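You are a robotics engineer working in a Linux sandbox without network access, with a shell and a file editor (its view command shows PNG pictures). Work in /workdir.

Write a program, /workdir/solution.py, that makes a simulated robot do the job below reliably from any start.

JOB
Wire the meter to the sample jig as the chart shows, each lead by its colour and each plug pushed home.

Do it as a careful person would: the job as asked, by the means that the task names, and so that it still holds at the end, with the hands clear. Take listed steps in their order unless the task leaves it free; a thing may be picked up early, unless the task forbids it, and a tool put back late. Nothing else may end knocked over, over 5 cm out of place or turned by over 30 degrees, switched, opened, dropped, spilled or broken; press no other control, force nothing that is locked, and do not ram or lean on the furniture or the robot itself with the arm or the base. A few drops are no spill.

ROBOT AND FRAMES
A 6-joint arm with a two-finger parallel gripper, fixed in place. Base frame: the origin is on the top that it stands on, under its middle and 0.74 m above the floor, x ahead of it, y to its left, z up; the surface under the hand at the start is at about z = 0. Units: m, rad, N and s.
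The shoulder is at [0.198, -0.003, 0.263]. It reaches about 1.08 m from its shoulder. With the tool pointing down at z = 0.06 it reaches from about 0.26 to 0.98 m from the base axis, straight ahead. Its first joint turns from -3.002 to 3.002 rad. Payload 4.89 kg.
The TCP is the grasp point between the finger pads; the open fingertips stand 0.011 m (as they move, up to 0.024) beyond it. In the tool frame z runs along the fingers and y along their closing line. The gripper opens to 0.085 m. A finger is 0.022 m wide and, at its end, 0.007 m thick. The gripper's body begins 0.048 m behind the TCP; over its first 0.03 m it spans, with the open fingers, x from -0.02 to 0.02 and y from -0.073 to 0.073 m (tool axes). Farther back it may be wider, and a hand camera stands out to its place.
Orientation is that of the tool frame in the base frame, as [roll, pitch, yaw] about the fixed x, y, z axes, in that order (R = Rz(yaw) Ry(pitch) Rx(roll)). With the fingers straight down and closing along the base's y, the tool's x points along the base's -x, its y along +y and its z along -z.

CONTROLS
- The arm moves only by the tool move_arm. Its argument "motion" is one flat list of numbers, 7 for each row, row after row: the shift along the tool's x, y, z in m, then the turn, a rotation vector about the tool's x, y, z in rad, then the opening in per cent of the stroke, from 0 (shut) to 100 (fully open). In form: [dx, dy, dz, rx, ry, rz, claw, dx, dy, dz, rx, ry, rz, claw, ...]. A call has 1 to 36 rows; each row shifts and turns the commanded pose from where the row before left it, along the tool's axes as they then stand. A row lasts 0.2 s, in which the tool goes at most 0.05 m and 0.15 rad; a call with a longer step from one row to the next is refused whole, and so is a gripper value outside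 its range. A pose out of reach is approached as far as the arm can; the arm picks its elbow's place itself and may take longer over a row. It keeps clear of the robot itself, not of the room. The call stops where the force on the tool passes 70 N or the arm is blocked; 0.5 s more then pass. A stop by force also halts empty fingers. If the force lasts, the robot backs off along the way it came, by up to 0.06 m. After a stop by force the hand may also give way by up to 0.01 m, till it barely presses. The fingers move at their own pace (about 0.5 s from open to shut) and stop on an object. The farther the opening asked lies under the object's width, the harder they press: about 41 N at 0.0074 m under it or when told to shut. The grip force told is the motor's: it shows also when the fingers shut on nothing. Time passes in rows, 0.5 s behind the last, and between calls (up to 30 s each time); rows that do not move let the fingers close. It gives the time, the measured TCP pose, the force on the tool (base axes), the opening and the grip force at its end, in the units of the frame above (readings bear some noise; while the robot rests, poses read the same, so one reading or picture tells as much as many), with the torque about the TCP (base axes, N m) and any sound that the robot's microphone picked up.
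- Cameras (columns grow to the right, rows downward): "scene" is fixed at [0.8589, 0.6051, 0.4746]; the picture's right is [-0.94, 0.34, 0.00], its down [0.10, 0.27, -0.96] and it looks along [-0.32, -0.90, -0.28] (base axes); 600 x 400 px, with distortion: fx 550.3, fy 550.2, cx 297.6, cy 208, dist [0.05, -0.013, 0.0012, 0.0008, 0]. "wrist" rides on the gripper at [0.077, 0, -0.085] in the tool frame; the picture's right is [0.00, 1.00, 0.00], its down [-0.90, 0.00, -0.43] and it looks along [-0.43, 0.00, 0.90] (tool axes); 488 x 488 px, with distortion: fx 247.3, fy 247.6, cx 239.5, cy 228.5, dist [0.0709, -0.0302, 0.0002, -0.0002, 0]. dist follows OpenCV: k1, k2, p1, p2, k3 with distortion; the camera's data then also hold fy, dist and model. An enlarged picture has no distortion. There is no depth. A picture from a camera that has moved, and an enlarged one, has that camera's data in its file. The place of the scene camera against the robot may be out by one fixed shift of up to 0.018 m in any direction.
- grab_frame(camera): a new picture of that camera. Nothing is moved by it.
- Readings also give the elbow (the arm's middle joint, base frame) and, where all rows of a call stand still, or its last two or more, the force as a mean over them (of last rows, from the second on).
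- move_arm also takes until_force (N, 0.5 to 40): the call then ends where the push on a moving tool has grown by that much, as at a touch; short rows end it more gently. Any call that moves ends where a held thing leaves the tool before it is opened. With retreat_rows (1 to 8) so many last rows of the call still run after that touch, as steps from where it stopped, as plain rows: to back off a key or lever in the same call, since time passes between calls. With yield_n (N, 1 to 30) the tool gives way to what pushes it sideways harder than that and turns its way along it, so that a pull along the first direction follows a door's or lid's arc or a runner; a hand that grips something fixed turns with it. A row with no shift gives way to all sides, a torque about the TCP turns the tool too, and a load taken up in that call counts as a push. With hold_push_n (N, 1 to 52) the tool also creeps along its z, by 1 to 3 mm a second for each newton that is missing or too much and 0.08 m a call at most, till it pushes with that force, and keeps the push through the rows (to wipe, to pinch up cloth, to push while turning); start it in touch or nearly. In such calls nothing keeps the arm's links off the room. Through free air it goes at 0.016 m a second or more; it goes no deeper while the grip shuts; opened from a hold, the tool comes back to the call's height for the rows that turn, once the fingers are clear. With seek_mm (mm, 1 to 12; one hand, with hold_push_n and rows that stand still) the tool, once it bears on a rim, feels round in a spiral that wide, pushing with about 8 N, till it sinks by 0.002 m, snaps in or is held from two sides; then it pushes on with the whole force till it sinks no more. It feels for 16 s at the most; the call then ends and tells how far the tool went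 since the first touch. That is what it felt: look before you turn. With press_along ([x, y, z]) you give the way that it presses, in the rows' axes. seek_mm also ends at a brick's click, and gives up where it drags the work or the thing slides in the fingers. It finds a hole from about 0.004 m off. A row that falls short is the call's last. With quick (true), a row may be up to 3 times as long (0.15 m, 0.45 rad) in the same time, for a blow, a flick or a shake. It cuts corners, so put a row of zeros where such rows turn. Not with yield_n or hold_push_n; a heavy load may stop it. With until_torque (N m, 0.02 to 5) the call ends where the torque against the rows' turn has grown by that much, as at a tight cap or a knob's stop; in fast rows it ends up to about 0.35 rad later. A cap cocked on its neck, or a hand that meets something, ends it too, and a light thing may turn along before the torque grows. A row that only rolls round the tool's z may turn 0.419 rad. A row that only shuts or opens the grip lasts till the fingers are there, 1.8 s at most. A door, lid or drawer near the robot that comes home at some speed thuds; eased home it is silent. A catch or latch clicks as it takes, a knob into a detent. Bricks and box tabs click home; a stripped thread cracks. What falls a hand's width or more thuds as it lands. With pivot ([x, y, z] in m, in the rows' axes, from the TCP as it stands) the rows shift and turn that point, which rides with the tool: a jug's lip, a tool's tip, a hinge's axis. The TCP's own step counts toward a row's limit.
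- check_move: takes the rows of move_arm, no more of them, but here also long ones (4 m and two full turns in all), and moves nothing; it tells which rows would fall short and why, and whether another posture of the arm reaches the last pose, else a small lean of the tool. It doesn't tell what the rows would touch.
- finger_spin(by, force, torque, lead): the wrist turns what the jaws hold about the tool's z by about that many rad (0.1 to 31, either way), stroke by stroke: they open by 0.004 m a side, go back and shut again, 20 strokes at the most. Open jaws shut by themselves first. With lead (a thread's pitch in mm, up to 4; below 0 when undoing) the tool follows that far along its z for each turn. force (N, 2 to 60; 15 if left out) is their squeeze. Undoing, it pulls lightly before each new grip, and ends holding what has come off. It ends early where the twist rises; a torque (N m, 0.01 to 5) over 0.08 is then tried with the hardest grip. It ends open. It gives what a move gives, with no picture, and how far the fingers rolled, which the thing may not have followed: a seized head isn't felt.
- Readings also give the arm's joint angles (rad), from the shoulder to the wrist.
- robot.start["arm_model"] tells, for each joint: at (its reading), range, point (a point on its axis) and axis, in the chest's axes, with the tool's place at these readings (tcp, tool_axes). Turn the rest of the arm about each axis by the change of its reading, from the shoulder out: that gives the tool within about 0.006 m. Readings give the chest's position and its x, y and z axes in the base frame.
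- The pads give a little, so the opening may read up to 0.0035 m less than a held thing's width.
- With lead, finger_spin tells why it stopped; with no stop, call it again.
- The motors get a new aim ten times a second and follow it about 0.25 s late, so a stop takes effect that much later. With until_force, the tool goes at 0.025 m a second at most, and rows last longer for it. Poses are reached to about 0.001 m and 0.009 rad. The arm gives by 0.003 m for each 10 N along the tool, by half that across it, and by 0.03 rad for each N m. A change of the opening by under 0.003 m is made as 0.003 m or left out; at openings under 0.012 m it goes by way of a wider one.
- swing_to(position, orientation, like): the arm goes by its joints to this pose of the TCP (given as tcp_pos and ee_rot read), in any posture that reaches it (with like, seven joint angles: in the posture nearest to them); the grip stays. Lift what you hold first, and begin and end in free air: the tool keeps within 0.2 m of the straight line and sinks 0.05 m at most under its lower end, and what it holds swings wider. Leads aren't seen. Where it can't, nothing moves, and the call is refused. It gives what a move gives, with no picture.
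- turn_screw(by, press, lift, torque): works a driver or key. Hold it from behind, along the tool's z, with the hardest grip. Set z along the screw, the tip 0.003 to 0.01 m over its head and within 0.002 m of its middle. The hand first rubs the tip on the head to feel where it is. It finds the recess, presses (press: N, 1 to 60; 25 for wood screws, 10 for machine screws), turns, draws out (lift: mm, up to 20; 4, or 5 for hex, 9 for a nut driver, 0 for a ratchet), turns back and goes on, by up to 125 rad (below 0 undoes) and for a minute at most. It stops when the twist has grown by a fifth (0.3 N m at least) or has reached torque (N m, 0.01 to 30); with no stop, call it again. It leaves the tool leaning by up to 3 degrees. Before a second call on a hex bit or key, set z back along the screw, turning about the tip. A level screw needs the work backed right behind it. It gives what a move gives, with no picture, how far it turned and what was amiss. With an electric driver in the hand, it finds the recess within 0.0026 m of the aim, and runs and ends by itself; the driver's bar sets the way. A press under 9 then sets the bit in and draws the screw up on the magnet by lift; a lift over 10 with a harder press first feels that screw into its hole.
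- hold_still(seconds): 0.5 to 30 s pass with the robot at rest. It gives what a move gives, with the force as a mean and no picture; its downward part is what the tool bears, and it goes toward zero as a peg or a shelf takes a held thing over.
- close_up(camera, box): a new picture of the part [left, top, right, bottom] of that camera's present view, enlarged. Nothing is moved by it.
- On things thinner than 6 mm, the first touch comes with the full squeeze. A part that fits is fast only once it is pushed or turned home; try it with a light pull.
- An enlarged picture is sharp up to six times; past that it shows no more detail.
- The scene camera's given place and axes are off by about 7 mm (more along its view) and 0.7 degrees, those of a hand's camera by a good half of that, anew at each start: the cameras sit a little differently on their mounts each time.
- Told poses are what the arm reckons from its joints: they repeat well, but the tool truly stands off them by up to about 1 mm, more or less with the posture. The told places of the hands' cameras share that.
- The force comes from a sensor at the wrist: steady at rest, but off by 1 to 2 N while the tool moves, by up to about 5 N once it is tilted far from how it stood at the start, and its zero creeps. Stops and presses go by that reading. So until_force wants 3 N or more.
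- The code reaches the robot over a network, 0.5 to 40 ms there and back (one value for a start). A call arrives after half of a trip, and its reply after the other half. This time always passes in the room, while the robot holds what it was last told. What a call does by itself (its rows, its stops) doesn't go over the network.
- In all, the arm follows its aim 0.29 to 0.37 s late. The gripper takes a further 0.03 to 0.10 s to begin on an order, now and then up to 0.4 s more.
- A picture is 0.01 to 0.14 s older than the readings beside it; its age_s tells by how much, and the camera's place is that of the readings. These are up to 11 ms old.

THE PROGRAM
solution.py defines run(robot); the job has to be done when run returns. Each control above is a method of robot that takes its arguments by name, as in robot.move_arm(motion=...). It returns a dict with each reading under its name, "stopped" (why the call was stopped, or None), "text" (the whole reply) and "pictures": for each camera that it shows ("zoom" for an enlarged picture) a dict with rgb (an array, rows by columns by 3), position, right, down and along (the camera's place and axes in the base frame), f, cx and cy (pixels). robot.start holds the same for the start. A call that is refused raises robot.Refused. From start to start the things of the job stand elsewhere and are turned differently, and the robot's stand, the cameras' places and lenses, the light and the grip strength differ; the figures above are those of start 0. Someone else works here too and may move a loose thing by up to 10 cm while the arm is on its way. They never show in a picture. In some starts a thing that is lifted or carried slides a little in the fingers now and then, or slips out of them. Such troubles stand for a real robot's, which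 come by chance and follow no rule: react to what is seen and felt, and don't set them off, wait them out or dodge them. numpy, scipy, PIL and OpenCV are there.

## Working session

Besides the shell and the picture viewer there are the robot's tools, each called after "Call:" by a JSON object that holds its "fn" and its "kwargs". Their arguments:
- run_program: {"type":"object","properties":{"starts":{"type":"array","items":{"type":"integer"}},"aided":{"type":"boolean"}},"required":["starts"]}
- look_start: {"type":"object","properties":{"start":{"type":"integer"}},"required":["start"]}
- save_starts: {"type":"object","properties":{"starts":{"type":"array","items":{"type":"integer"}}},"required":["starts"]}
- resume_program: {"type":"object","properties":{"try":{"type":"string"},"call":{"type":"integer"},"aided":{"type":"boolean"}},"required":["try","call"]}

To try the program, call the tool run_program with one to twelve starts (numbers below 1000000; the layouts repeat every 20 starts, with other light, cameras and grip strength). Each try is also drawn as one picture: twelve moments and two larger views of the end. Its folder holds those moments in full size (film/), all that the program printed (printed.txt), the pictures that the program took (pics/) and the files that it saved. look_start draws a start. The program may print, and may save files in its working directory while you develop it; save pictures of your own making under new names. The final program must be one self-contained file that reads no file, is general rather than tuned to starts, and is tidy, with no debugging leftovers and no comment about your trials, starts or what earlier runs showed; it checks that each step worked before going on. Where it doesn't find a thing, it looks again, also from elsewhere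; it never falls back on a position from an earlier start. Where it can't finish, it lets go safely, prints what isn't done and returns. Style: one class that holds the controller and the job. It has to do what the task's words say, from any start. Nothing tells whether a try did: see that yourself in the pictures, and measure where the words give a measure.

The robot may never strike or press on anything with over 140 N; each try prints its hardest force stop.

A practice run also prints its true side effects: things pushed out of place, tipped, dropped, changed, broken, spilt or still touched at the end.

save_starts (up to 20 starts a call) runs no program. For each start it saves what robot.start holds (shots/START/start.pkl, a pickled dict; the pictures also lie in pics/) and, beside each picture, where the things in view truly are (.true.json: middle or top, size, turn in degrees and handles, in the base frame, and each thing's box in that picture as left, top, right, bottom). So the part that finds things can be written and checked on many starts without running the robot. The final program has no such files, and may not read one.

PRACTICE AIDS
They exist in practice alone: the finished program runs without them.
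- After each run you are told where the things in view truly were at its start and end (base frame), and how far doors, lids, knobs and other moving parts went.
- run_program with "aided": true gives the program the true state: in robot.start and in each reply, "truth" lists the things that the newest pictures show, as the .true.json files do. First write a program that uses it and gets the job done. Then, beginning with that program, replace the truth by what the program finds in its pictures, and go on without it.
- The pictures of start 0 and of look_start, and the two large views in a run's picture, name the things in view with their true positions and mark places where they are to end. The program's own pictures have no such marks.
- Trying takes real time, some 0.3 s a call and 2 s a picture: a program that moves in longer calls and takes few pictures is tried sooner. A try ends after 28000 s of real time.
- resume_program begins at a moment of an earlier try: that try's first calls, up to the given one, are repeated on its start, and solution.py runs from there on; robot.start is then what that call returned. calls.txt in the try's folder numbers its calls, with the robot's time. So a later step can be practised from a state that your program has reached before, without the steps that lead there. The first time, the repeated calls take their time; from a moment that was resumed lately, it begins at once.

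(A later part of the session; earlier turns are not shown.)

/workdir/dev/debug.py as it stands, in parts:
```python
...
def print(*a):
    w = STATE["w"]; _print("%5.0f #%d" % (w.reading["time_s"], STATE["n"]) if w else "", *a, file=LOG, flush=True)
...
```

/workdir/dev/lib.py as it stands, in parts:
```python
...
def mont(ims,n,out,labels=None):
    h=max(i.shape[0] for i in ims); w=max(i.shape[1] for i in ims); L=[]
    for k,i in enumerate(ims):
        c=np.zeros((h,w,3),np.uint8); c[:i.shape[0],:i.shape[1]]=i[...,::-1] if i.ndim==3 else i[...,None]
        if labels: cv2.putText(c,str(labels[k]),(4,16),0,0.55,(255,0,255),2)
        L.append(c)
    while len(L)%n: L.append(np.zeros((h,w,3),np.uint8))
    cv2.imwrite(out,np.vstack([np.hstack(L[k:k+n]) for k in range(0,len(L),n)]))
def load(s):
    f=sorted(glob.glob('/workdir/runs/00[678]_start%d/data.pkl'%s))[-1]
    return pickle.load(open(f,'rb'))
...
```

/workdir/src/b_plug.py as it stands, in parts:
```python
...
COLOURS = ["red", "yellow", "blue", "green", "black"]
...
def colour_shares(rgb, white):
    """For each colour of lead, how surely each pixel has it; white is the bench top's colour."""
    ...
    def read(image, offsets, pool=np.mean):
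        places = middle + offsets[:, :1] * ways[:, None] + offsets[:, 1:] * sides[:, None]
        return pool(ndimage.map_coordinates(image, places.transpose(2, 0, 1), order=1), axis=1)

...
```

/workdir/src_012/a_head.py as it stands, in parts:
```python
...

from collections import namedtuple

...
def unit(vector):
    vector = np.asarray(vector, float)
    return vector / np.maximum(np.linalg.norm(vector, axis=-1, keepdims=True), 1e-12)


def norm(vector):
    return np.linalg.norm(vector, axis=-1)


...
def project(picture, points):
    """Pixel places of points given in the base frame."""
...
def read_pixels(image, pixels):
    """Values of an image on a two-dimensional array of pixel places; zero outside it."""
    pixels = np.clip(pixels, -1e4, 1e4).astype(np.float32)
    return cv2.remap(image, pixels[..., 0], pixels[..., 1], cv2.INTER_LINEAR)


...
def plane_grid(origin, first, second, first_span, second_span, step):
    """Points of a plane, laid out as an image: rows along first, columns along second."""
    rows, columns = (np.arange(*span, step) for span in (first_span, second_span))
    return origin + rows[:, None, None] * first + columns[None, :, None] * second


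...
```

Call:
{"fn": "run_program", "kwargs": {"starts": [2,3,5,6,8,9,12,13,15,17,18,19]}}

```text
start 2: the program ran to its end; ended at 46 s after 35 calls; force stops 0; side effects: none; picture: runs/020_start2/film.png
truly, at the start (base frame, m): red lead middle [0.574, -0.362, 0.003]; red plug middle [0.613, -0.612, 0.006], turned 166.0 degrees; red plug middle [0.522, -0.109, 0.006], turned -1.0 degrees; yellow lead middle [0.567, -0.462, 0.004]; yellow plug middle [0.568, -0.727, 0.006], turned -180.0 degrees; yellow plug middle [0.572, -0.199, 0.006], turned 12.0 degrees; blue lead middle [0.624, -0.506, 0.002]; blue plug middle [0.587, -0.761, 0.006], turned -173.0 degrees; blue plug middle [0.612, -0.272, 0.006], turned 41.0 degrees; black lead middle [0.464, -0.549, 0.003]; black plug middle [0.434, -0.815, 0.007], turned -24.0 degrees; black plug middle [0.494, -0.283, 0.007], turned 178.0 degrees; green lead middle [0.442, -0.401, 0.003]; green plug middle [0.479, -0.664, 0.007], turned -164.0 degrees; green plug middle [0.428, -0.134, 0.006], turned 2.0 degrees; wiring chart middle [0.084, -0.481, 0.133], turned 83.0 degrees
truly, at the end (base frame, m): red lead middle [0.574, -0.362, 0.003]; red plug middle [0.613, -0.612, 0.006], turned 166.0 degrees; red plug middle [0.522, -0.109, 0.006], turned -1.0 degrees; yellow lead middle [0.567, -0.462, 0.004]; yellow plug middle [0.568, -0.727, 0.006], turned -180.0 degrees; yellow plug middle [0.572, -0.199, 0.006], turned 12.0 degrees; blue lead middle [0.624, -0.506, 0.002]; blue plug middle [0.587, -0.761, 0.006], turned -173.0 degrees; blue plug middle [0.612, -0.272, 0.006], turned 41.0 degrees; black lead middle [0.464, -0.549, 0.003]; black plug middle [0.434, -0.815, 0.007],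 turned -24.0 degrees; black plug middle [0.494, -0.283, 0.007], turned 178.0 degrees; green lead middle [0.442, -0.401, 0.003]; green plug middle [0.479, -0.664, 0.007], turned -164.0 degrees; green plug middle [0.428, -0.134, 0.006], turned 2.0 degrees; wiring chart middle [0.084, -0.481, 0.133], turned 83.0 degrees

start 3: the program ran to its end; ended at 44 s after 35 calls; force stops 0; side effects: none; picture: runs/020_start3/film.png
truly, at the start (base frame, m): red lead middle [0.519, -0.427, 0.003]; red plug middle [0.514, -0.694, 0.006], turned 179.0 degrees; red plug middle [0.526, -0.159, 0.006], turned -1.0 degrees; yellow lead middle [0.472, -0.366, 0.003]; yellow plug middle [0.467, -0.633, 0.006], turned -2.0 degrees; yellow plug middle [0.477, -0.098, 0.006], turned 180.0 degrees; blue lead middle [0.436, -0.466, 0.005]; blue plug middle [0.386, -0.727, 0.006], turned 179.0 degrees; blue plug middle [0.54, -0.221, 0.006], turned -32.0 degrees; black lead middle [0.391, -0.367, 0.003]; black plug middle [0.403, -0.634, 0.007], turned 178.0 degrees; black plug middle [0.406, -0.101, 0.007], turned 171.0 degrees; green lead middle [0.362, -0.359, 0.003]; green plug middle [0.351, -0.627, 0.007], turned -178.0 degrees; green plug middle [0.372, -0.091, 0.007], turned -121.0 degrees
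truly, at the end (base frame, m): red lead middle [0.519, -0.427, 0.003]; red plug middle [0.514, -0.694, 0.006], turned 179.0 degrees; red plug middle [0.526, -0.159, 0.006], turned -1.0 degrees; yellow lead middle [0.472, -0.366, 0.003]; yellow plug middle [0.467, -0.633, 0.006], turned -2.0 degrees; yellow plug middle [0.477, -0.098, 0.006], turned 180.0 degrees; blue lead middle [0.436, -0.466, 0.005]; blue plug middle [0.386, -0.727, 0.006], turned 179.0 degrees; blue plug middle [0.54, -0.221, 0.006], turned -32.0 degrees; black lead middle [0.391, -0.367, 0.003]; black plug middle [0.403, -0.634, 0.007], turned 178.0 degrees; black plug middle [0.406, -0.101, 0.007], turned 171.0 degrees; green lead middle [0.362, -0.359, 0.003]; green plug middle [0.351, -0.627, 0.007], turned -178.0 degrees; green plug middle [0.372, -0.091, 0.007], turned -121.0 degrees; wiring chart middle [-0.027, -0.445, 0.133], turned 76.0 degrees

start 5: the program ran to its end; ended at 45 s after 35 calls; force stops 0; side effects: none; picture: runs/020_start5/film.png
truly, at the start (base frame, m): red lead middle [0.517, -0.543, 0.003]; red plug middle [0.524, -0.811, 0.007], turned -1.0 degrees; red plug middle [0.51, -0.275, 0.007], turned -169.0 degrees; yellow lead middle [0.554, -0.509, 0.003]; yellow plug middle [0.555, -0.777, 0.006], turned 0.0 degrees; yellow plug middle [0.553, -0.241, 0.006], turned -179.0 degrees; blue lead middle [0.536, -0.415, 0.003]; blue plug middle [0.583, -0.675, 0.006], turned 25.0 degrees; blue plug middle [0.528, -0.148, 0.007], turned -179.0 degrees; black lead middle [0.489, -0.423, 0.003]; black plug middle [0.486, -0.691, 0.007], turned -173.0 degrees; black plug middle [0.492, -0.155, 0.007], turned -177.0 degrees; green lead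 middle [0.456, -0.512, 0.003]; green plug middle [0.427, -0.778, 0.007], turned 168.0 degrees; green plug middle [0.473, -0.244, 0.007], turned -19.0 degrees; wiring chart middle [0.066, -0.542, 0.133], turned 92.0 degrees
truly, at the end (base frame, m): red lead middle [0.517, -0.543, 0.003]; red plug middle [0.524, -0.811, 0.007], turned -1.0 degrees; red plug middle [0.51, -0.275, 0.007], turned -169.0 degrees; yellow lead middle [0.554, -0.509, 0.003]; yellow plug middle [0.555, -0.777, 0.006], turned 0.0 degrees; yellow plug middle [0.553, -0.241, 0.006], turned -179.0 degrees; blue lead middle [0.536, -0.415, 0.003]; blue plug middle [0.583, -0.675, 0.006], turned 25.0 degrees; blue plug middle [0.528, -0.148, 0.007], turned -179.0 degrees; black lead middle [0.489, -0.423, 0.003]; black plug middle [0.486, -0.691, 0.007], turned -173.0 degrees; black plug middle [0.492, -0.155, 0.007], turned -177.0 degrees; green lead middle [0.456, -0.512, 0.003]; green plug middle [0.427, -0.778, 0.007], turned 168.0 degrees; green plug middle [0.473, -0.244, 0.007], turned -19.0 degrees; wiring chart middle [0.066, -0.542, 0.133], turned 92.0 degrees

start 6: the program ran to its end; ended at 43 s after 35 calls; force stops 0; side effects: none; picture: runs/020_start6/film.png
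truly, at the start (base frame, m): red lead middle [0.592, -0.413, 0.003]; red plug middle [0.588, -0.681, 0.007], turned -13.0 degrees; red plug middle [0.596, -0.145, 0.007], turned -100.0 degrees; yellow lead middle [0.577, -0.328, 0.003]; yellow plug middle [0.566, -0.596, 0.006], turned -3.0 degrees; yellow plug middle [0.587, -0.06, 0.006], turned 178.0 degrees; blue lead middle [0.538, -0.306, 0.003]; blue plug middle [0.551, -0.573, 0.006], turned 5.0 degrees; blue plug middle [0.538, -0.038, 0.006], turned 180.0 degrees; black lead middle [0.503, -0.331, 0.003]; black plug middle [0.501, -0.594, 0.007], turned 6.0 degrees; black plug middle [0.506, -0.067, 0.007], turned -177.0 degrees; green lead middle [0.508, -0.439, 0.004]; green plug middle [0.55, -0.702, 0.006], turned 13.0 degrees; green plug middle [0.46, -0.179, 0.006], turned -178.0 degrees
truly, at the end (base frame, m): red lead middle [0.592, -0.413, 0.003]; red plug middle [0.588, -0.681, 0.007], turned -13.0 degrees; red plug middle [0.596, -0.145, 0.007], turned -100.0 degrees; yellow lead middle [0.577, -0.328, 0.003]; yellow plug middle [0.566, -0.596, 0.006], turned -3.0 degrees; yellow plug middle [0.587, -0.06, 0.006], turned 178.0 degrees; blue lead middle [0.538, -0.306, 0.003]; blue plug middle [0.551, -0.573, 0.006], turned 5.0 degrees; blue plug middle [0.538, -0.038, 0.006], turned 180.0 degrees; black lead middle [0.503, -0.331, 0.003]; black plug middle [0.501, -0.594, 0.007], turned 6.0 degrees; black plug middle [0.506, -0.067, 0.007], turned -177.0 degrees; green lead middle [0.508, -0.439, 0.004]; green plug middle [0.55, -0.702, 0.006], turned 13.0 degrees; green plug middle [0.46, -0.179, 0.006], turned -178.0 degrees; wiring chart middle [0.06, -0.469, 0.133], turned 94.0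 degrees

start 8: the program ran to its end; ended at 46 s after 35 calls; force stops 0; side effects: none; picture: runs/020_start8/film.png
truly, at the start (base frame, m): red lead middle [0.507, -0.527, 0.003]; red plug middle [0.499, -0.795, 0.007], turned -10.0 degrees; red plug middle [0.515, -0.259, 0.007], turned -117.0 degrees; yellow lead middle [0.462, -0.474, 0.003]; yellow plug middle [0.462, -0.742, 0.006], turned -1.0 degrees; yellow plug middle [0.462, -0.206, 0.006], turned -179.0 degrees; blue lead middle [0.399, -0.412, 0.003]; blue plug middle [0.406, -0.68, 0.006], turned 1.0 degrees; blue plug middle [0.392, -0.144, 0.006], turned -178.0 degrees; black lead middle [0.358, -0.578, 0.003]; black plug middle [0.344, -0.841, 0.007], turned 8.0 degrees; black plug middle [0.383, -0.314, 0.007], turned 177.0 degrees; green lead middle [0.348, -0.48, 0.004]; green plug middle [0.38, -0.742, 0.006], turned -163.0 degrees; green plug middle [0.356, -0.214, 0.006], turned 2.0 degrees
truly, at the end (base frame, m): red lead middle [0.507, -0.527, 0.003]; red plug middle [0.499, -0.795, 0.007], turned -10.0 degrees; red plug middle [0.515, -0.259, 0.007], turned -117.0 degrees; yellow lead middle [0.462, -0.474, 0.003]; yellow plug middle [0.462, -0.742, 0.006], turned -1.0 degrees; yellow plug middle [0.462, -0.206, 0.006], turned -179.0 degrees; blue lead middle [0.399, -0.412, 0.003]; blue plug middle [0.406, -0.68, 0.006], turned 1.0 degrees; blue plug middle [0.392, -0.144, 0.006], turned -178.0 degrees; black lead middle [0.358, -0.578, 0.003]; black plug middle [0.344, -0.841, 0.007], turned 8.0 degrees; black plug middle [0.383, -0.314, 0.007], turned 177.0 degrees; green lead middle [0.348, -0.48, 0.004]; green plug middle [0.38, -0.742, 0.006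], turned -163.0 degrees; green plug middle [0.356, -0.214, 0.006], turned 2.0 degrees; wiring chart middle [-0.029, -0.547, 0.133], turned 86.0 degrees

start 9: the program ran to its end; ended at 44 s after 35 calls; force stops 0; side effects: none; picture: runs/020_start9/film.png
truly, at the start (base frame, m): red lead middle [0.548, -0.559, 0.003]; red plug middle [0.558, -0.827, 0.007], turned -7.0 degrees; red plug middle [0.539, -0.292, 0.007], turned -133.0 degrees; yellow lead middle [0.528, -0.488, 0.003]; yellow plug middle [0.527, -0.756, 0.006], turned -1.0 degrees; yellow plug middle [0.527, -0.22, 0.006], turned -179.0 degrees; blue lead middle [0.466, -0.565, 0.003]; blue plug middle [0.467, -0.833, 0.006], turned 0.0 degrees; blue plug middle [0.464, -0.297, 0.006], turned -179.0 degrees; black lead middle [0.436, -0.457, 0.003]; black plug middle [0.436, -0.725, 0.007], turned -173.0 degrees; black plug middle [0.436, -0.189, 0.007], turned -177.0 degrees; green lead middle [0.41, -0.556, 0.003]; green plug middle [0.414, -0.824, 0.007], turned -176.0 degrees; green plug middle [0.405, -0.288, 0.007], turned -38.0 degrees; wiring chart middle [0.011, -0.489, 0.133], turned 99.0 degrees
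truly, at the end (base frame, m): red lead middle [0.548, -0.559, 0.003]; red plug middle [0.558, -0.827, 0.007], turned -7.0 degrees; red plug middle [0.539, -0.292, 0.007], turned -133.0 degrees; yellow lead middle [0.528, -0.488, 0.003]; yellow plug middle [0.527, -0.756, 0.006], turned -1.0 degrees; yellow plug middle [0.527, -0.22, 0.006], turned -179.0 degrees; blue lead middle [0.466, -0.565, 0.003]; blue plug middle [0.467, -0.833, 0.006], turned 0.0 degrees; blue plug middle [0.464, -0.297, 0.006], turned -179.0 degrees; black lead middle [0.436, -0.457, 0.003]; black plug middle [0.436, -0.725, 0.007], turned -173.0 degrees; black plug middle [0.436, -0.189, 0.007], turned -177.0 degrees; green lead middle [0.41, -0.556, 0.003]; green plug middle [0.414, -0.824, 0.007], turned -176.0 degrees; green plug middle [0.405, -0.288, 0.007], turned -38.0 degrees; wiring chart middle [0.011, -0.489, 0.133], turned 99.0 degrees

start 12: the program ran to its end; ended at 46 s after 35 calls; force stops 0; side effects: none; picture: runs/020_start12/film.png
truly, at the start (base frame, m): red lead middle [0.529, -0.534, 0.003]; red plug middle [0.508, -0.801, 0.007], turned -18.0 degrees; red plug middle [0.551, -0.267, 0.007], turned -84.0 degrees; yellow lead middle [0.522, -0.414, 0.003]; yellow plug middle [0.514, -0.681, 0.006], turned -3.0 degrees; yellow plug middle [0.53, -0.146, 0.006], turned 179.0 degrees; blue lead middle [0.481, -0.417, 0.003]; blue plug middle [0.469, -0.685, 0.006], turned -3.0 degrees; blue plug middle [0.493, -0.15, 0.006], turned 178.0 degrees; black lead middle [0.448, -0.549, 0.005]; black plug middle [0.416, -0.784, 0.006], turned 26.0 degrees; black plug middle [0.425, -0.328, 0.006], turned -138.0 degrees; green lead middle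 [0.417, -0.472, 0.003]; green plug middle [0.436, -0.739, 0.007], turned 180.0 degrees; green plug middle [0.398, -0.204, 0.007], turned 0.0 degrees
truly, at the end (base frame, m): red lead middle [0.529, -0.534, 0.003]; red plug middle [0.508, -0.801, 0.007], turned -18.0 degrees; red plug middle [0.551, -0.267, 0.007], turned -84.0 degrees; yellow lead middle [0.522, -0.414, 0.003]; yellow plug middle [0.514, -0.681, 0.006], turned -3.0 degrees; yellow plug middle [0.53, -0.146, 0.006], turned 179.0 degrees; blue lead middle [0.481, -0.417, 0.003]; blue plug middle [0.469, -0.685, 0.006], turned -3.0 degrees; blue plug middle [0.493, -0.15, 0.006], turned 178.0 degrees; black lead middle [0.448, -0.549, 0.005]; black plug middle [0.416, -0.784, 0.006], turned 26.0 degrees; black plug middle [0.425, -0.328, 0.006], turned -138.0 degrees; green lead middle [0.417, -0.472, 0.003]; green plug middle [0.436, -0.739, 0.007], turned 180.0 degrees; green plug middle [0.398, -0.204, 0.007], turned 0.0 degrees; wiring chart middle [0.059, -0.559, 0.133], turned 93.0 degrees

start 13: the program ran to its end; ended at 46 s after 35 calls; force stops 0; side effects: none; picture: runs/020_start13/film.png
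truly, at the start (base frame, m): red lead middle [0.518, -0.498, 0.003]; red plug middle [0.523, -0.766, 0.007], turned -7.0 degrees; red plug middle [0.513, -0.23, 0.007], turned -114.0 degrees; yellow lead middle [0.485, -0.412, 0.003]; yellow plug middle [0.492, -0.68, 0.006], turned 1.0 degrees; yellow plug middle [0.477, -0.144, 0.006], turned -178.0 degrees; blue lead middle [0.435, -0.413, 0.003]; blue plug middle [0.433, -0.681, 0.006], turned -1.0 degrees; blue plug middle [0.435, -0.145, 0.006], turned -180.0 degrees; black lead middle [0.374, -0.506, 0.003]; black plug middle [0.363, -0.774, 0.007], turned -176.0 degrees; black plug middle [0.386, -0.239, 0.007], turned -180.0 degrees; green lead middle [0.35, -0.431, 0.003]; green plug middle [0.331, -0.699, 0.007], turned 179.0 degrees; green plug middle [0.367, -0.164, 0.007], turned -43.0 degrees; wiring chart middle [0.013, -0.493, 0.133], turned 95.0 degrees
truly, at the end (base frame, m): red lead middle [0.518, -0.498, 0.003]; red plug middle [0.523, -0.766, 0.007], turned -7.0 degrees; red plug middle [0.513, -0.23, 0.007], turned -114.0 degrees; yellow lead middle [0.485, -0.412, 0.003]; yellow plug middle [0.492, -0.68, 0.006], turned 1.0 degrees; yellow plug middle [0.477, -0.144, 0.006], turned -178.0 degrees; blue lead middle [0.435, -0.413, 0.003]; blue plug middle [0.433, -0.681, 0.006], turned -1.0 degrees; blue plug middle [0.435, -0.145, 0.006], turned -180.0 degrees; black lead middle [0.374, -0.506, 0.003]; black plug middle [0.363, -0.774, 0.007], turned -176.0 degrees; black plug middle [0.386, -0.239, 0.007], turned -180.0 degrees; green lead middle [0.35, -0.431, 0.003]; green plug middle [0.331, -0.699, 0.007], turned 179.0 degrees; green plug middle [0.367, -0.164, 0.007], turned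 -43.0 degrees; wiring chart middle [0.013, -0.493, 0.133], turned 95.0 degrees

start 15: the program ran to its end; ended at 46 s after 35 calls; force stops 0; side effects: none; picture: runs/020_start15/film.png
truly, at the start (base frame, m): red lead middle [0.576, -0.354, 0.003]; red plug middle [0.588, -0.622, 0.007], turned -6.0 degrees; red plug middle [0.564, -0.086, 0.007], turned -113.0 degrees; yellow lead middle [0.555, -0.435, 0.003]; yellow plug middle [0.555, -0.703, 0.006], turned -1.0 degrees; yellow plug middle [0.555, -0.167, 0.006], turned -179.0 degrees; blue lead middle [0.521, -0.45, 0.003]; blue plug middle [0.521, -0.718, 0.006], turned -1.0 degrees; blue plug middle [0.521, -0.182, 0.006], turned -179.0 degrees; black lead middle [0.488, -0.435, 0.003]; black plug middle [0.488, -0.703, 0.007], turned -174.0 degrees; black plug middle [0.488, -0.167, 0.007], turned -177.0 degrees; green lead middle [0.456, -0.477, 0.003]; green plug middle [0.453, -0.745, 0.007], turned -177.0 degrees; green plug middle [0.458, -0.209, 0.007], turned -36.0 degrees
truly, at the end (base frame, m): red lead middle [0.576, -0.354, 0.003]; red plug middle [0.588, -0.622, 0.007], turned -6.0 degrees; red plug middle [0.564, -0.086, 0.007], turned -113.0 degrees; yellow lead middle [0.555, -0.435, 0.003]; yellow plug middle [0.555, -0.703, 0.006], turned -1.0 degrees; yellow plug middle [0.555, -0.167, 0.006], turned -179.0 degrees; blue lead middle [0.521, -0.45, 0.003]; blue plug middle [0.521, -0.718, 0.006], turned -1.0 degrees; blue plug middle [0.521, -0.182, 0.006], turned -179.0 degrees; black lead middle [0.488, -0.435, 0.003]; black plug middle [0.488, -0.703, 0.007], turned -174.0 degrees; black plug middle [0.488, -0.167, 0.007], turned -177.0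 degrees; green lead middle [0.456, -0.477, 0.003]; green plug middle [0.453, -0.745, 0.007], turned -177.0 degrees; green plug middle [0.458, -0.209, 0.007], turned -36.0 degrees; wiring chart middle [0.079, -0.448, 0.133], turned 79.0 degrees

start 17: the program ran to its end; ended at 42 s after 35 calls; force stops 0; side effects: none; picture: runs/020_start17/film.png
truly, at the start (base frame, m): red lead middle [0.607, -0.478, 0.003]; red plug middle [0.615, -0.746, 0.007], turned -7.0 degrees; red plug middle [0.599, -0.21, 0.007], turned -114.0 degrees; yellow lead middle [0.553, -0.276, 0.003]; yellow plug middle [0.549, -0.544, 0.006], turned -1.0 degrees; yellow plug middle [0.555, -0.008, 0.006], turned 180.0 degrees; blue lead middle [0.518, -0.462, 0.003]; blue plug middle [0.504, -0.729, 0.006], turned -3.0 degrees; blue plug middle [0.531, -0.194, 0.006], turned 178.0 degrees; black lead middle [0.454, -0.427, 0.003]; black plug middle [0.412, -0.692, 0.006], turned -18.0 degrees; black plug middle [0.489, -0.162, 0.006], turned 171.0 degrees; green lead middle [0.48, -0.33, 0.003]; green plug middle [0.446, -0.596, 0.007], turned -180.0 degrees; green plug middle [0.515, -0.064, 0.007], turned -154.0 degrees; wiring chart middle [0.024, -0.435, 0.133], turned 86.0 degrees
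truly, at the end (base frame, m): red lead middle [0.607, -0.478, 0.003]; red plug middle [0.615, -0.746, 0.007], turned -7.0 degrees; red plug middle [0.599, -0.21, 0.007], turned -114.0 degrees; yellow lead middle [0.553, -0.276, 0.003]; yellow plug middle [0.549, -0.544, 0.006], turned -1.0 degrees; yellow plug middle [0.555, -0.008, 0.006], turned 180.0 degrees; blue lead middle [0.518, -0.462, 0.003]; blue plug middle [0.504, -0.729, 0.006], turned -3.0 degrees; blue plug middle [0.531, -0.194, 0.006], turned 178.0 degrees; black lead middle [0.454, -0.427, 0.003]; black plug middle [0.412, -0.692, 0.006], turned -18.0 degrees; black plug middle [0.489, -0.162, 0.006], turned 171.0 degrees; green lead middle [0.48, -0.33, 0.003]; green plug middle [0.446, -0.596, 0.007], turned -180.0 degrees; green plug middle [0.515, -0.064, 0.007], turned -154.0 degrees; wiring chart middle [0.024, -0.435, 0.133], turned 86.0 degrees

start 18: the program ran to its end; ended at 44 s after 35 calls; force stops 0; side effects: none; picture: runs/020_start18/film.png
truly, at the start (base frame, m): red lead middle [0.502, -0.58, 0.003]; red plug middle [0.454, -0.841, 0.006], turned 2.0 degrees; red plug middle [0.523, -0.316, 0.006], turned -174.0 degrees; yellow lead middle [0.553, -0.473, 0.003]; yellow plug middle [0.56, -0.741, 0.006], turned 1.0 degrees; yellow plug middle [0.545, -0.205, 0.006], turned -176.0 degrees; blue lead middle [0.487, -0.498, 0.004]; blue plug middle [0.516, -0.762, 0.006], turned -171.0 degrees; blue plug middle [0.487, -0.232, 0.006], turned 2.0 degrees; black lead middle [0.406, -0.414, 0.004]; black plug middle [0.424, -0.68, 0.006], turned -3.0 degrees; black plug middle [0.391, -0.148, 0.006], turned -175.0 degrees; green lead middle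 [0.419, -0.538, 0.003]; green plug middle [0.392, -0.796, 0.007], turned -170.0 degrees; green plug middle [0.418, -0.284, 0.006], turned 22.0 degrees; wiring chart middle [0.006, -0.468, 0.133], turned 81.0 degrees
truly, at the end (base frame, m): red lead middle [0.502, -0.58, 0.003]; red plug middle [0.454, -0.841, 0.006], turned 2.0 degrees; red plug middle [0.523, -0.316, 0.006], turned -174.0 degrees; yellow lead middle [0.553, -0.473, 0.003]; yellow plug middle [0.56, -0.741, 0.006], turned 1.0 degrees; yellow plug middle [0.545, -0.205, 0.006], turned -176.0 degrees; blue lead middle [0.487, -0.498, 0.004]; blue plug middle [0.516, -0.762, 0.006], turned -171.0 degrees; blue plug middle [0.487, -0.232, 0.006], turned 2.0 degrees; black lead middle [0.406, -0.414, 0.004]; black plug middle [0.424, -0.68, 0.006], turned -3.0 degrees; black plug middle [0.391, -0.148, 0.006], turned -175.0 degrees; green lead middle [0.419, -0.538, 0.003]; green plug middle [0.392, -0.796, 0.007], turned -170.0 degrees; green plug middle [0.418, -0.284, 0.006], turned 22.0 degrees; wiring chart middle [0.006, -0.468, 0.133], turned 81.0 degrees

start 19: the program ran to its end; ended at 44 s after 35 calls; force stops 0; side effects: none; picture: runs/020_start19/film.png
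truly, at the start (base frame, m): red lead middle [0.718, 0.082, 0.003]; red plug middle [0.913, -0.102, 0.007], turned 39.0 degrees; red plug middle [0.522, 0.265, 0.007], turned -69.0 degrees; yellow lead middle [0.776, -0.044, 0.003]; yellow plug middle [0.975, -0.223, 0.006], turned 48.0 degrees; yellow plug middle [0.576, 0.135, 0.006], turned -131.0 degrees; blue lead middle [0.703, -0.013, 0.003]; blue plug middle [0.892, -0.203, 0.006], turned 45.0 degrees; blue plug middle [0.513, 0.176, 0.006], turned -134.0 degrees; black lead middle [0.694, -0.071, 0.003]; black plug middle [0.882, -0.262, 0.007], turned -129.0 degrees; black plug middle [0.505, 0.119, 0.007], turned -132.0 degrees; green lead middle [0.595, -0.05, 0.003]; green plug middle [0.782, -0.242, 0.007], turned -135.0 degrees; green plug middle [0.407, 0.141, 0.007], turned 39.0 degrees; wiring chart middle [0.389, -0.309, 0.133], turned 132.0 degrees
truly, at the end (base frame, m): red lead middle [0.718, 0.082, 0.003]; red plug middle [0.913, -0.102, 0.007], turned 39.0 degrees; red plug middle [0.522, 0.265, 0.007], turned -69.0 degrees; yellow lead middle [0.776, -0.044, 0.003]; yellow plug middle [0.975, -0.223, 0.006], turned 48.0 degrees; yellow plug middle [0.576, 0.135, 0.006], turned -131.0 degrees; blue lead middle [0.703, -0.013, 0.003]; blue plug middle [0.892, -0.203, 0.006], turned 45.0 degrees; blue plug middle [0.513, 0.176, 0.006], turned -134.0 degrees; black lead middle [0.694, -0.071, 0.003]; black plug middle [0.882, -0.262, 0.007], turned -129.0 degrees; black plug middle [0.505, 0.119, 0.007], turned -132.0 degrees; green lead middle [0.595, -0.05, 0.003]; green plug middle [0.782, -0.242, 0.007], turned -135.0 degrees; green plug middle [0.407, 0.141, 0.007], turned 39.0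 degrees; wiring chart middle [0.389, -0.309, 0.133], turned 132.0 degrees
```

```bash
cd /workdir && cat > dev/t12.py <<'EOF'
exec(open('/workdir/dev/lib.py').read())
S=[2,3,5,6,8,9,12,13,15,17,18,19]
D={s:pickle.load(open(f'runs/020_start{s}/chart.pkl','rb')) for s in S}
mont([cv2.resize(D[s]['chart'][0][1]['rgb'],(400,400),interpolation=cv2.INTER_AREA) for s in S],4,'o.png',S)
print(D[2]['chart'][0][1]['rgb'].shape)
mont([D[s]['panels'][k]['rgb'] for s in (2,19) for k in (0,1)],2,'o2.png')
EOF
python dev/t12.py
```

```text
(488, 488, 3)
```

View /workdir/o.png

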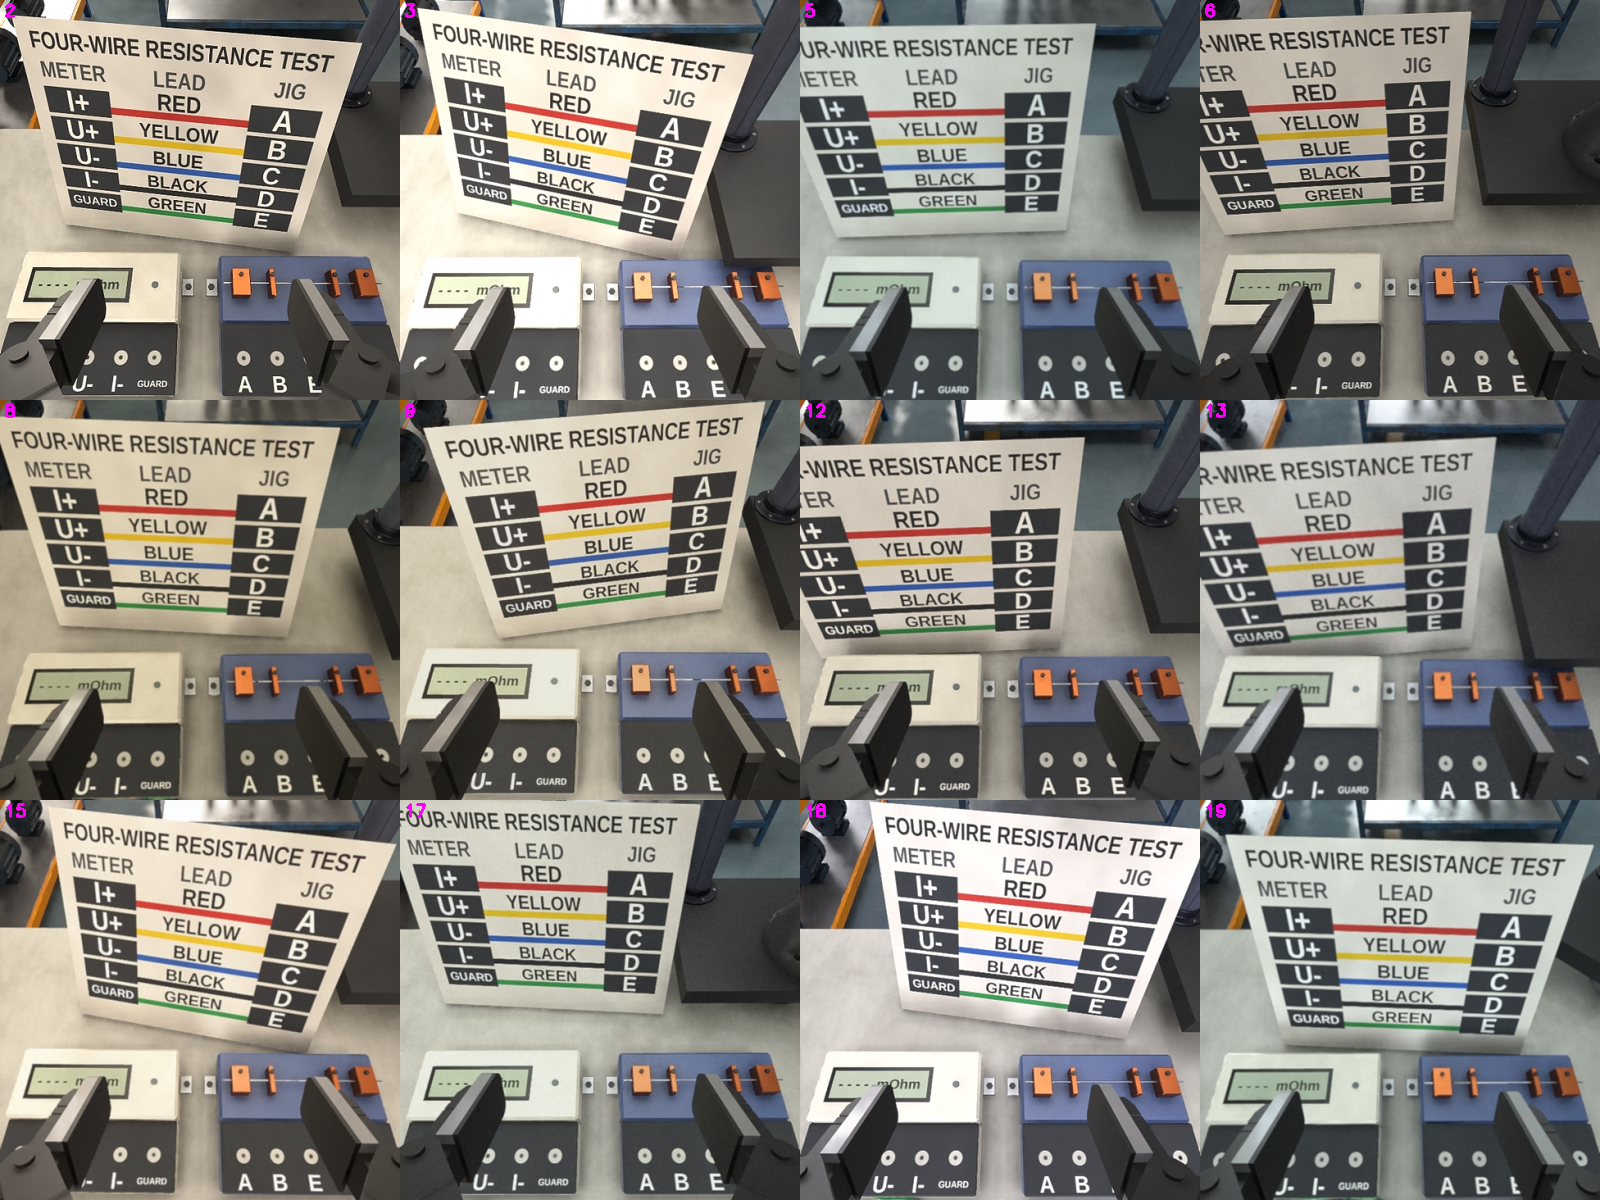

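View /workdir/o2.png

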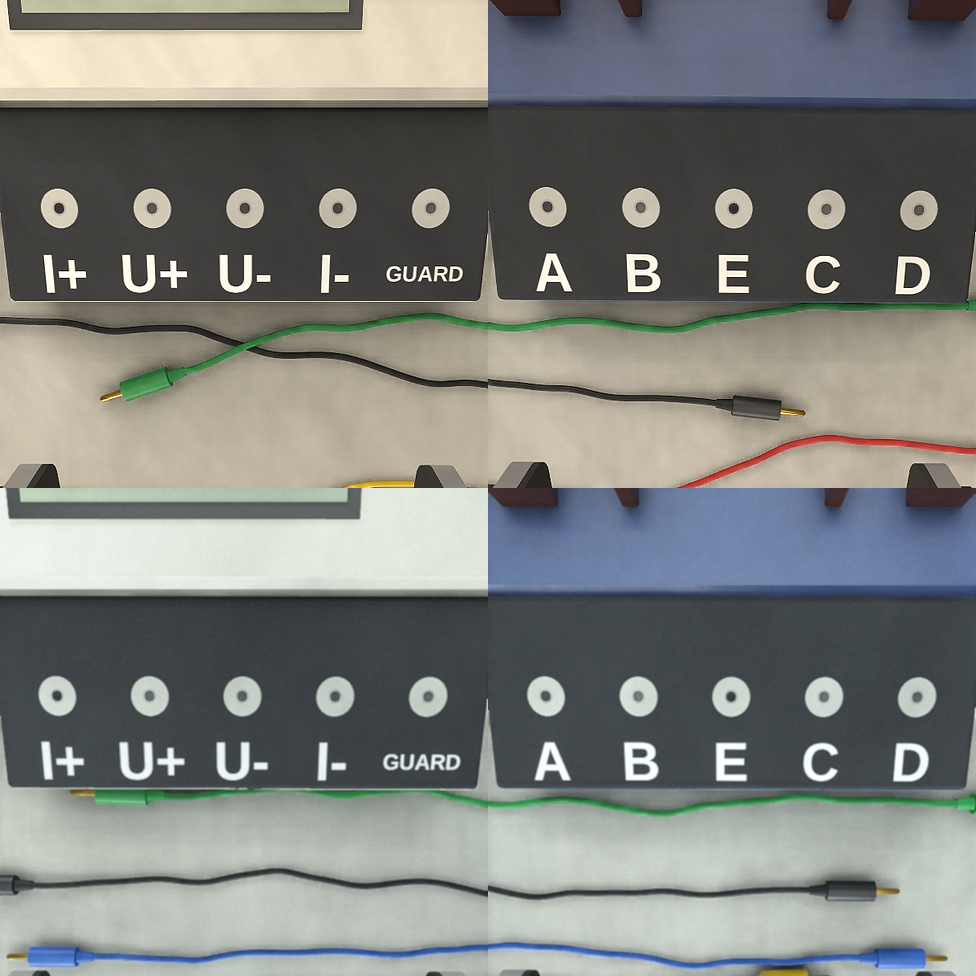

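```bash
cd /workdir && cat > src/b_table.py <<'EOF'


# The chart: a table whose rows each join a meter label to a jig label by a coloured stripe.
ROW_SIZE = np.array([300, 60])  # a stripe's length and a row's height, in a straightened picture
LABEL_WIDTH = 125
LABEL_OFFSET = 0.031  # of the panels' labels, in front of their sockets


def find_stripes(share):
    """The left and right ends of the longest straight, roughly level stripes in a colour's share."""
    stripes = []
    for contour in cv2.findContours((share > 0.5).astype(np.uint8), cv2.RETR_EXTERNAL, cv2.CHAIN_APPROX_NONE)[0]:
        if len(contour) > 60:
            way_x, way_y, *middle = cv2.fitLine(contour, cv2.DIST_L2, 0, 0.01, 0.01).ravel()
            way = np.array([way_x, way_y]) * np.sign(way_x)
            along, across = ((contour[:, 0] - middle) @ vector for vector in (way, way[::-1] * [1, -1]))
            if way[0] > 0.7 and np.ptp(across) < 0.1 * np.ptp(along):
                stripes.append(middle + np.outer(np.percentile(along, [1, 99]), way))
    return sorted(stripes, key=lambda ends: -norm(ends[1] - ends[0]))[:4]


def find_table(shares):
    """The colours of the chart's rows, and the mapping from its straightened table to the picture."""
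    best = 0.06, None, None
    for stripes in product(*(find_stripes(shares[colour]) for colour in COLOURS[:4])):
        order = np.argsort([ends[:, 1].mean() for ends in stripes])
        ends = np.vstack([stripes[k] for k in order])
        for black in range(5):
            corners = ROW_SIZE * [(side, row) for row in range(5) if row != black for side in (0.0, 1.0)]
            mapping = cv2.findHomography(corners, ends)[0]
            if mapping is None:
                continue
            misfit = norm(table_pixels(np.linalg.inv(mapping), ends) - corners).mean() / ROW_SIZE[1]
            line = table_pixels(mapping, ROW_SIZE * np.linspace([0.1, black], [0.9, black], 20))
            darkness = read_pixels(shares["black"], line[None])
            if misfit < best[0] and np.percentile(darkness, 15) > 0.4:
                colours = [COLOURS[k] for k in order]
                best = misfit, colours[:black] + ["black"] + colours[black:], mapping
    return best[1:]


def table_pixels(mapping, points):
    return cv2.perspectiveTransform(np.reshape(points, (1, -1, 2)).astype(float), mapping).reshape(np.shape(points))


def lettering(cell):
    """The pale lettering on a dark label, cut out and scaled so that two can be multiplied to compare them."""
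    grey = cell.min(axis=2).astype(np.float32)
    ink = grey > np.percentile(grey, [30, 98]).mean()
    pieces = ndimage.label(ink)[0]
    ink &= ~np.isin(pieces, np.r_[pieces[0], pieces[-1], pieces[:, 0], pieces[:, -1]])
    if not ink.any():
        return np.zeros(32 * 32)
    left, top, width, height = cv2.boundingRect(ink.astype(np.uint8))
    glyphs = cv2.resize(grey[top:top + height, left:left + width], (32, 32), interpolation=cv2.INTER_AREA)
    glyphs = cv2.GaussianBlur(glyphs, (0, 0), 1.2).ravel()
    return unit(glyphs - glyphs.mean())


def chart_labels(picture, mapping):
    """The lettering of the chart's labels: the meter's column, then the jig's."""
    cell = np.mgrid[6:LABEL_WIDTH - 6, -24:25].T
    return np.array([[lettering(read_pixels(picture["rgb"], table_pixels(mapping, cell + [left, row * ROW_SIZE[1]])))
                      for row in range(5)] for left in (-LABEL_WIDTH, ROW_SIZE[0])])


def pair_labels(rows, sockets):
    """For each of the chart's rows, the socket with the same label; None if that isn't clear."""
    likeness = rows @ sockets.T
    pairs = linear_sum_assignment(-likeness)
    sure = (likeness[pairs] > 0.7) & (likeness[pairs] >= np.maximum(likeness.max(axis=1), likeness.max(axis=0)[pairs[1]]))
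    return pairs[1] if sure.sum() >= 4 else None
EOF
sed -i 's/^from collections import namedtuple/from collections import namedtuple\nfrom itertools import product/' src/a_head.py
cat > dev/t12.py <<'EOF'
exec(open('/workdir/dev/lib.py').read())
S=[2,3,5,6,8,9,12,13,15,17,18,19]
ims=[]
for s in S:
    D=pickle.load(open(f'runs/020_start{s}/chart.pkl','rb')); B=D['bench']
    P=np.array([[lettering(read_pixels(D['panels'][k//5]['rgb'],project(D['panels'][k//5],plane_grid(D['sockets'][k]+LABEL_OFFSET*B[1],B[1],B[0],(-0.0125,0.0125),(-0.022,0.022),0.0004)))) for k in range(a,a+5)] for a in (0,5)])
    for pic in D['chart'][0]:
        t=time.time(); cols,H=find_table(colour_shares(pic['rgb'],D['white']))
        if cols is None: print(s,'none'); continue
        L=chart_labels(pic,H)
        out=[]
        for a,b in zip(L,P):
            M=a@b.T; pr=pair_labels(a,b); r,c=linear_sum_assignment(-M); d=M[r,c].copy(); M[r,c]=-1
            out.append((pr,d.min().round(2),M.max().round(2)))
        print(s,[c[:3] for c in cols],out,round(time.time()-t,2))
        ims.append(read_pixels(pic['rgb'],table_pixels(H,np.mgrid[-150:450:2,-40:280:2].T)))
mont(ims,4,'o.png')
EOF
python dev/t12.py
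```

```text
2 ['red', 'yel', 'blu', 'bla', 'gre'] [(None, np.float64(0.0), np.float64(0.15)), (None, np.float64(0.0), np.float64(0.0))] 0.06
2 ['red', 'yel', 'blu', 'bla', 'gre'] [(None, np.float64(0.0), np.float64(0.09)), (None, np.float64(0.0), np.float64(0.0))] 0.03
3 ['red', 'yel', 'blu', 'bla', 'gre'] [(None, np.float64(0.0), np.float64(0.15)), (None, np.float64(0.0), np.float64(0.0))] 0.04
3 ['red', 'yel', 'blu', 'bla', 'gre'] [(None, np.float64(0.0), np.float64(0.12)), (None, np.float64(0.0), np.float64(0.0))] 0.03
5 ['red', 'yel', 'blu', 'bla', 'gre'] [(None, np.float64(0.0), np.float64(0.04)), (None, np.float64(0.0), np.float64(0.0))] 0.03
5 ['red', 'yel', 'blu', 'bla', 'gre'] [(None, np.float64(0.0), np.float64(0.23)), (None, np.float64(0.0), np.float64(0.0))] 0.03
6 ['red', 'yel', 'blu', 'bla', 'gre'] [(None, np.float64(0.0), np.float64(0.11)), (None, np.float64(0.0), np.float64(0.0))] 0.03
6 ['red', 'yel', 'blu', 'bla', 'gre'] [(None, np.float64(0.0), np.float64(0.09)), (None, np.float64(0.0), np.float64(0.0))] 0.03
8 ['red', 'yel', 'blu', 'bla', 'gre'] [(None, np.float64(-0.01), np.float64(0.15)), (None, np.float64(0.0), np.float64(0.0))] 0.04
8 ['red', 'yel', 'blu', 'bla', 'gre'] [(None, np.float64(0.0), np.float64(0.15)), (None, np.float64(0.0), np.float64(0.0))] 0.04
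9 ['red', 'yel', 'blu', 'bla', 'gre'] [(None, np.float64(-0.01), np.float64(0.24)), (None, np.float64(0.0), np.float64(0.0))] 0.03
9 ['red', 'yel', 'blu', 'bla', 'gre'] [(None, np.float64(0.0), np.float64(0.18)), (None, np.float64(0.0), np.float64(0.0))] 0.03
12 ['red', 'yel', 'blu', 'bla', 'gre'] [(None, np.float64(0.0), np.float64(0.24)), (None, np.float64(0.0), np.float64(0.0))] 0.03
12 ['red', 'yel', 'blu', 'bla', 'gre'] [(None, np.float64(-0.02), np.float64(0.14)), (None, np.float64(0.0), np.float64(0.0))] 0.03
13 ['red', 'yel', 'blu', 'bla', 'gre'] [(None, np.float64(-0.12), np.float64(0.22)), (None, np.float64(0.0), np.float64(0.0))] 0.04
13 ['red', 'yel', 'blu', 'bla', 'gre'] [(None, np.float64(0.0), np.float64(0.32)), (None, np.float64(0.0), np.float64(0.0))] 0.03
15 ['red', 'yel', 'blu', 'bla', 'gre'] [(None, np.float64(-0.01), np.float64(0.33)), (None, np.float64(0.0), np.float64(0.0))] 0.04
15 ['red', 'yel', 'blu', 'bla', 'gre'] [(None, np.float64(0.0), np.float64(0.14)), (None, np.float64(0.0), np.float64(0.0))] 0.03
17 ['red', 'yel', 'blu', 'bla', 'gre'] [(None, np.float64(0.0), np.float64(0.13)), (None, np.float64(0.0), np.float64(0.0))] 0.03
17 ['red', 'yel', 'blu', 'bla', 'gre'] [(None, np.float64(0.0), np.float64(0.16)), (None, np.float64(0.0), np.float64(0.0))] 0.03
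18 ['red', 'yel', 'blu', 'bla', 'gre'] [(None, np.float64(0.0), np.float64(0.31)), (None, np.float64(0.0), np.float64(0.0))] 0.03
18 ['red', 'yel', 'blu', 'bla', 'gre'] [(None, np.float64(0.0), np.float64(0.29)), (None, np.float64(0.0), np.float64(0.0))] 0.04
19 ['red', 'yel', 'blu', 'bla', 'gre'] [(None, np.float64(0.0), np.float64(0.15)), (None, np.float64(0.0), np.float64(0.0))] 0.03
19 ['red', 'yel', 'blu', 'bla', 'gre'] [(None, np.float64(0.0), np.float64(0.28)), (None, np.float64(0.0), np.float64(0.0))] 0.03
```

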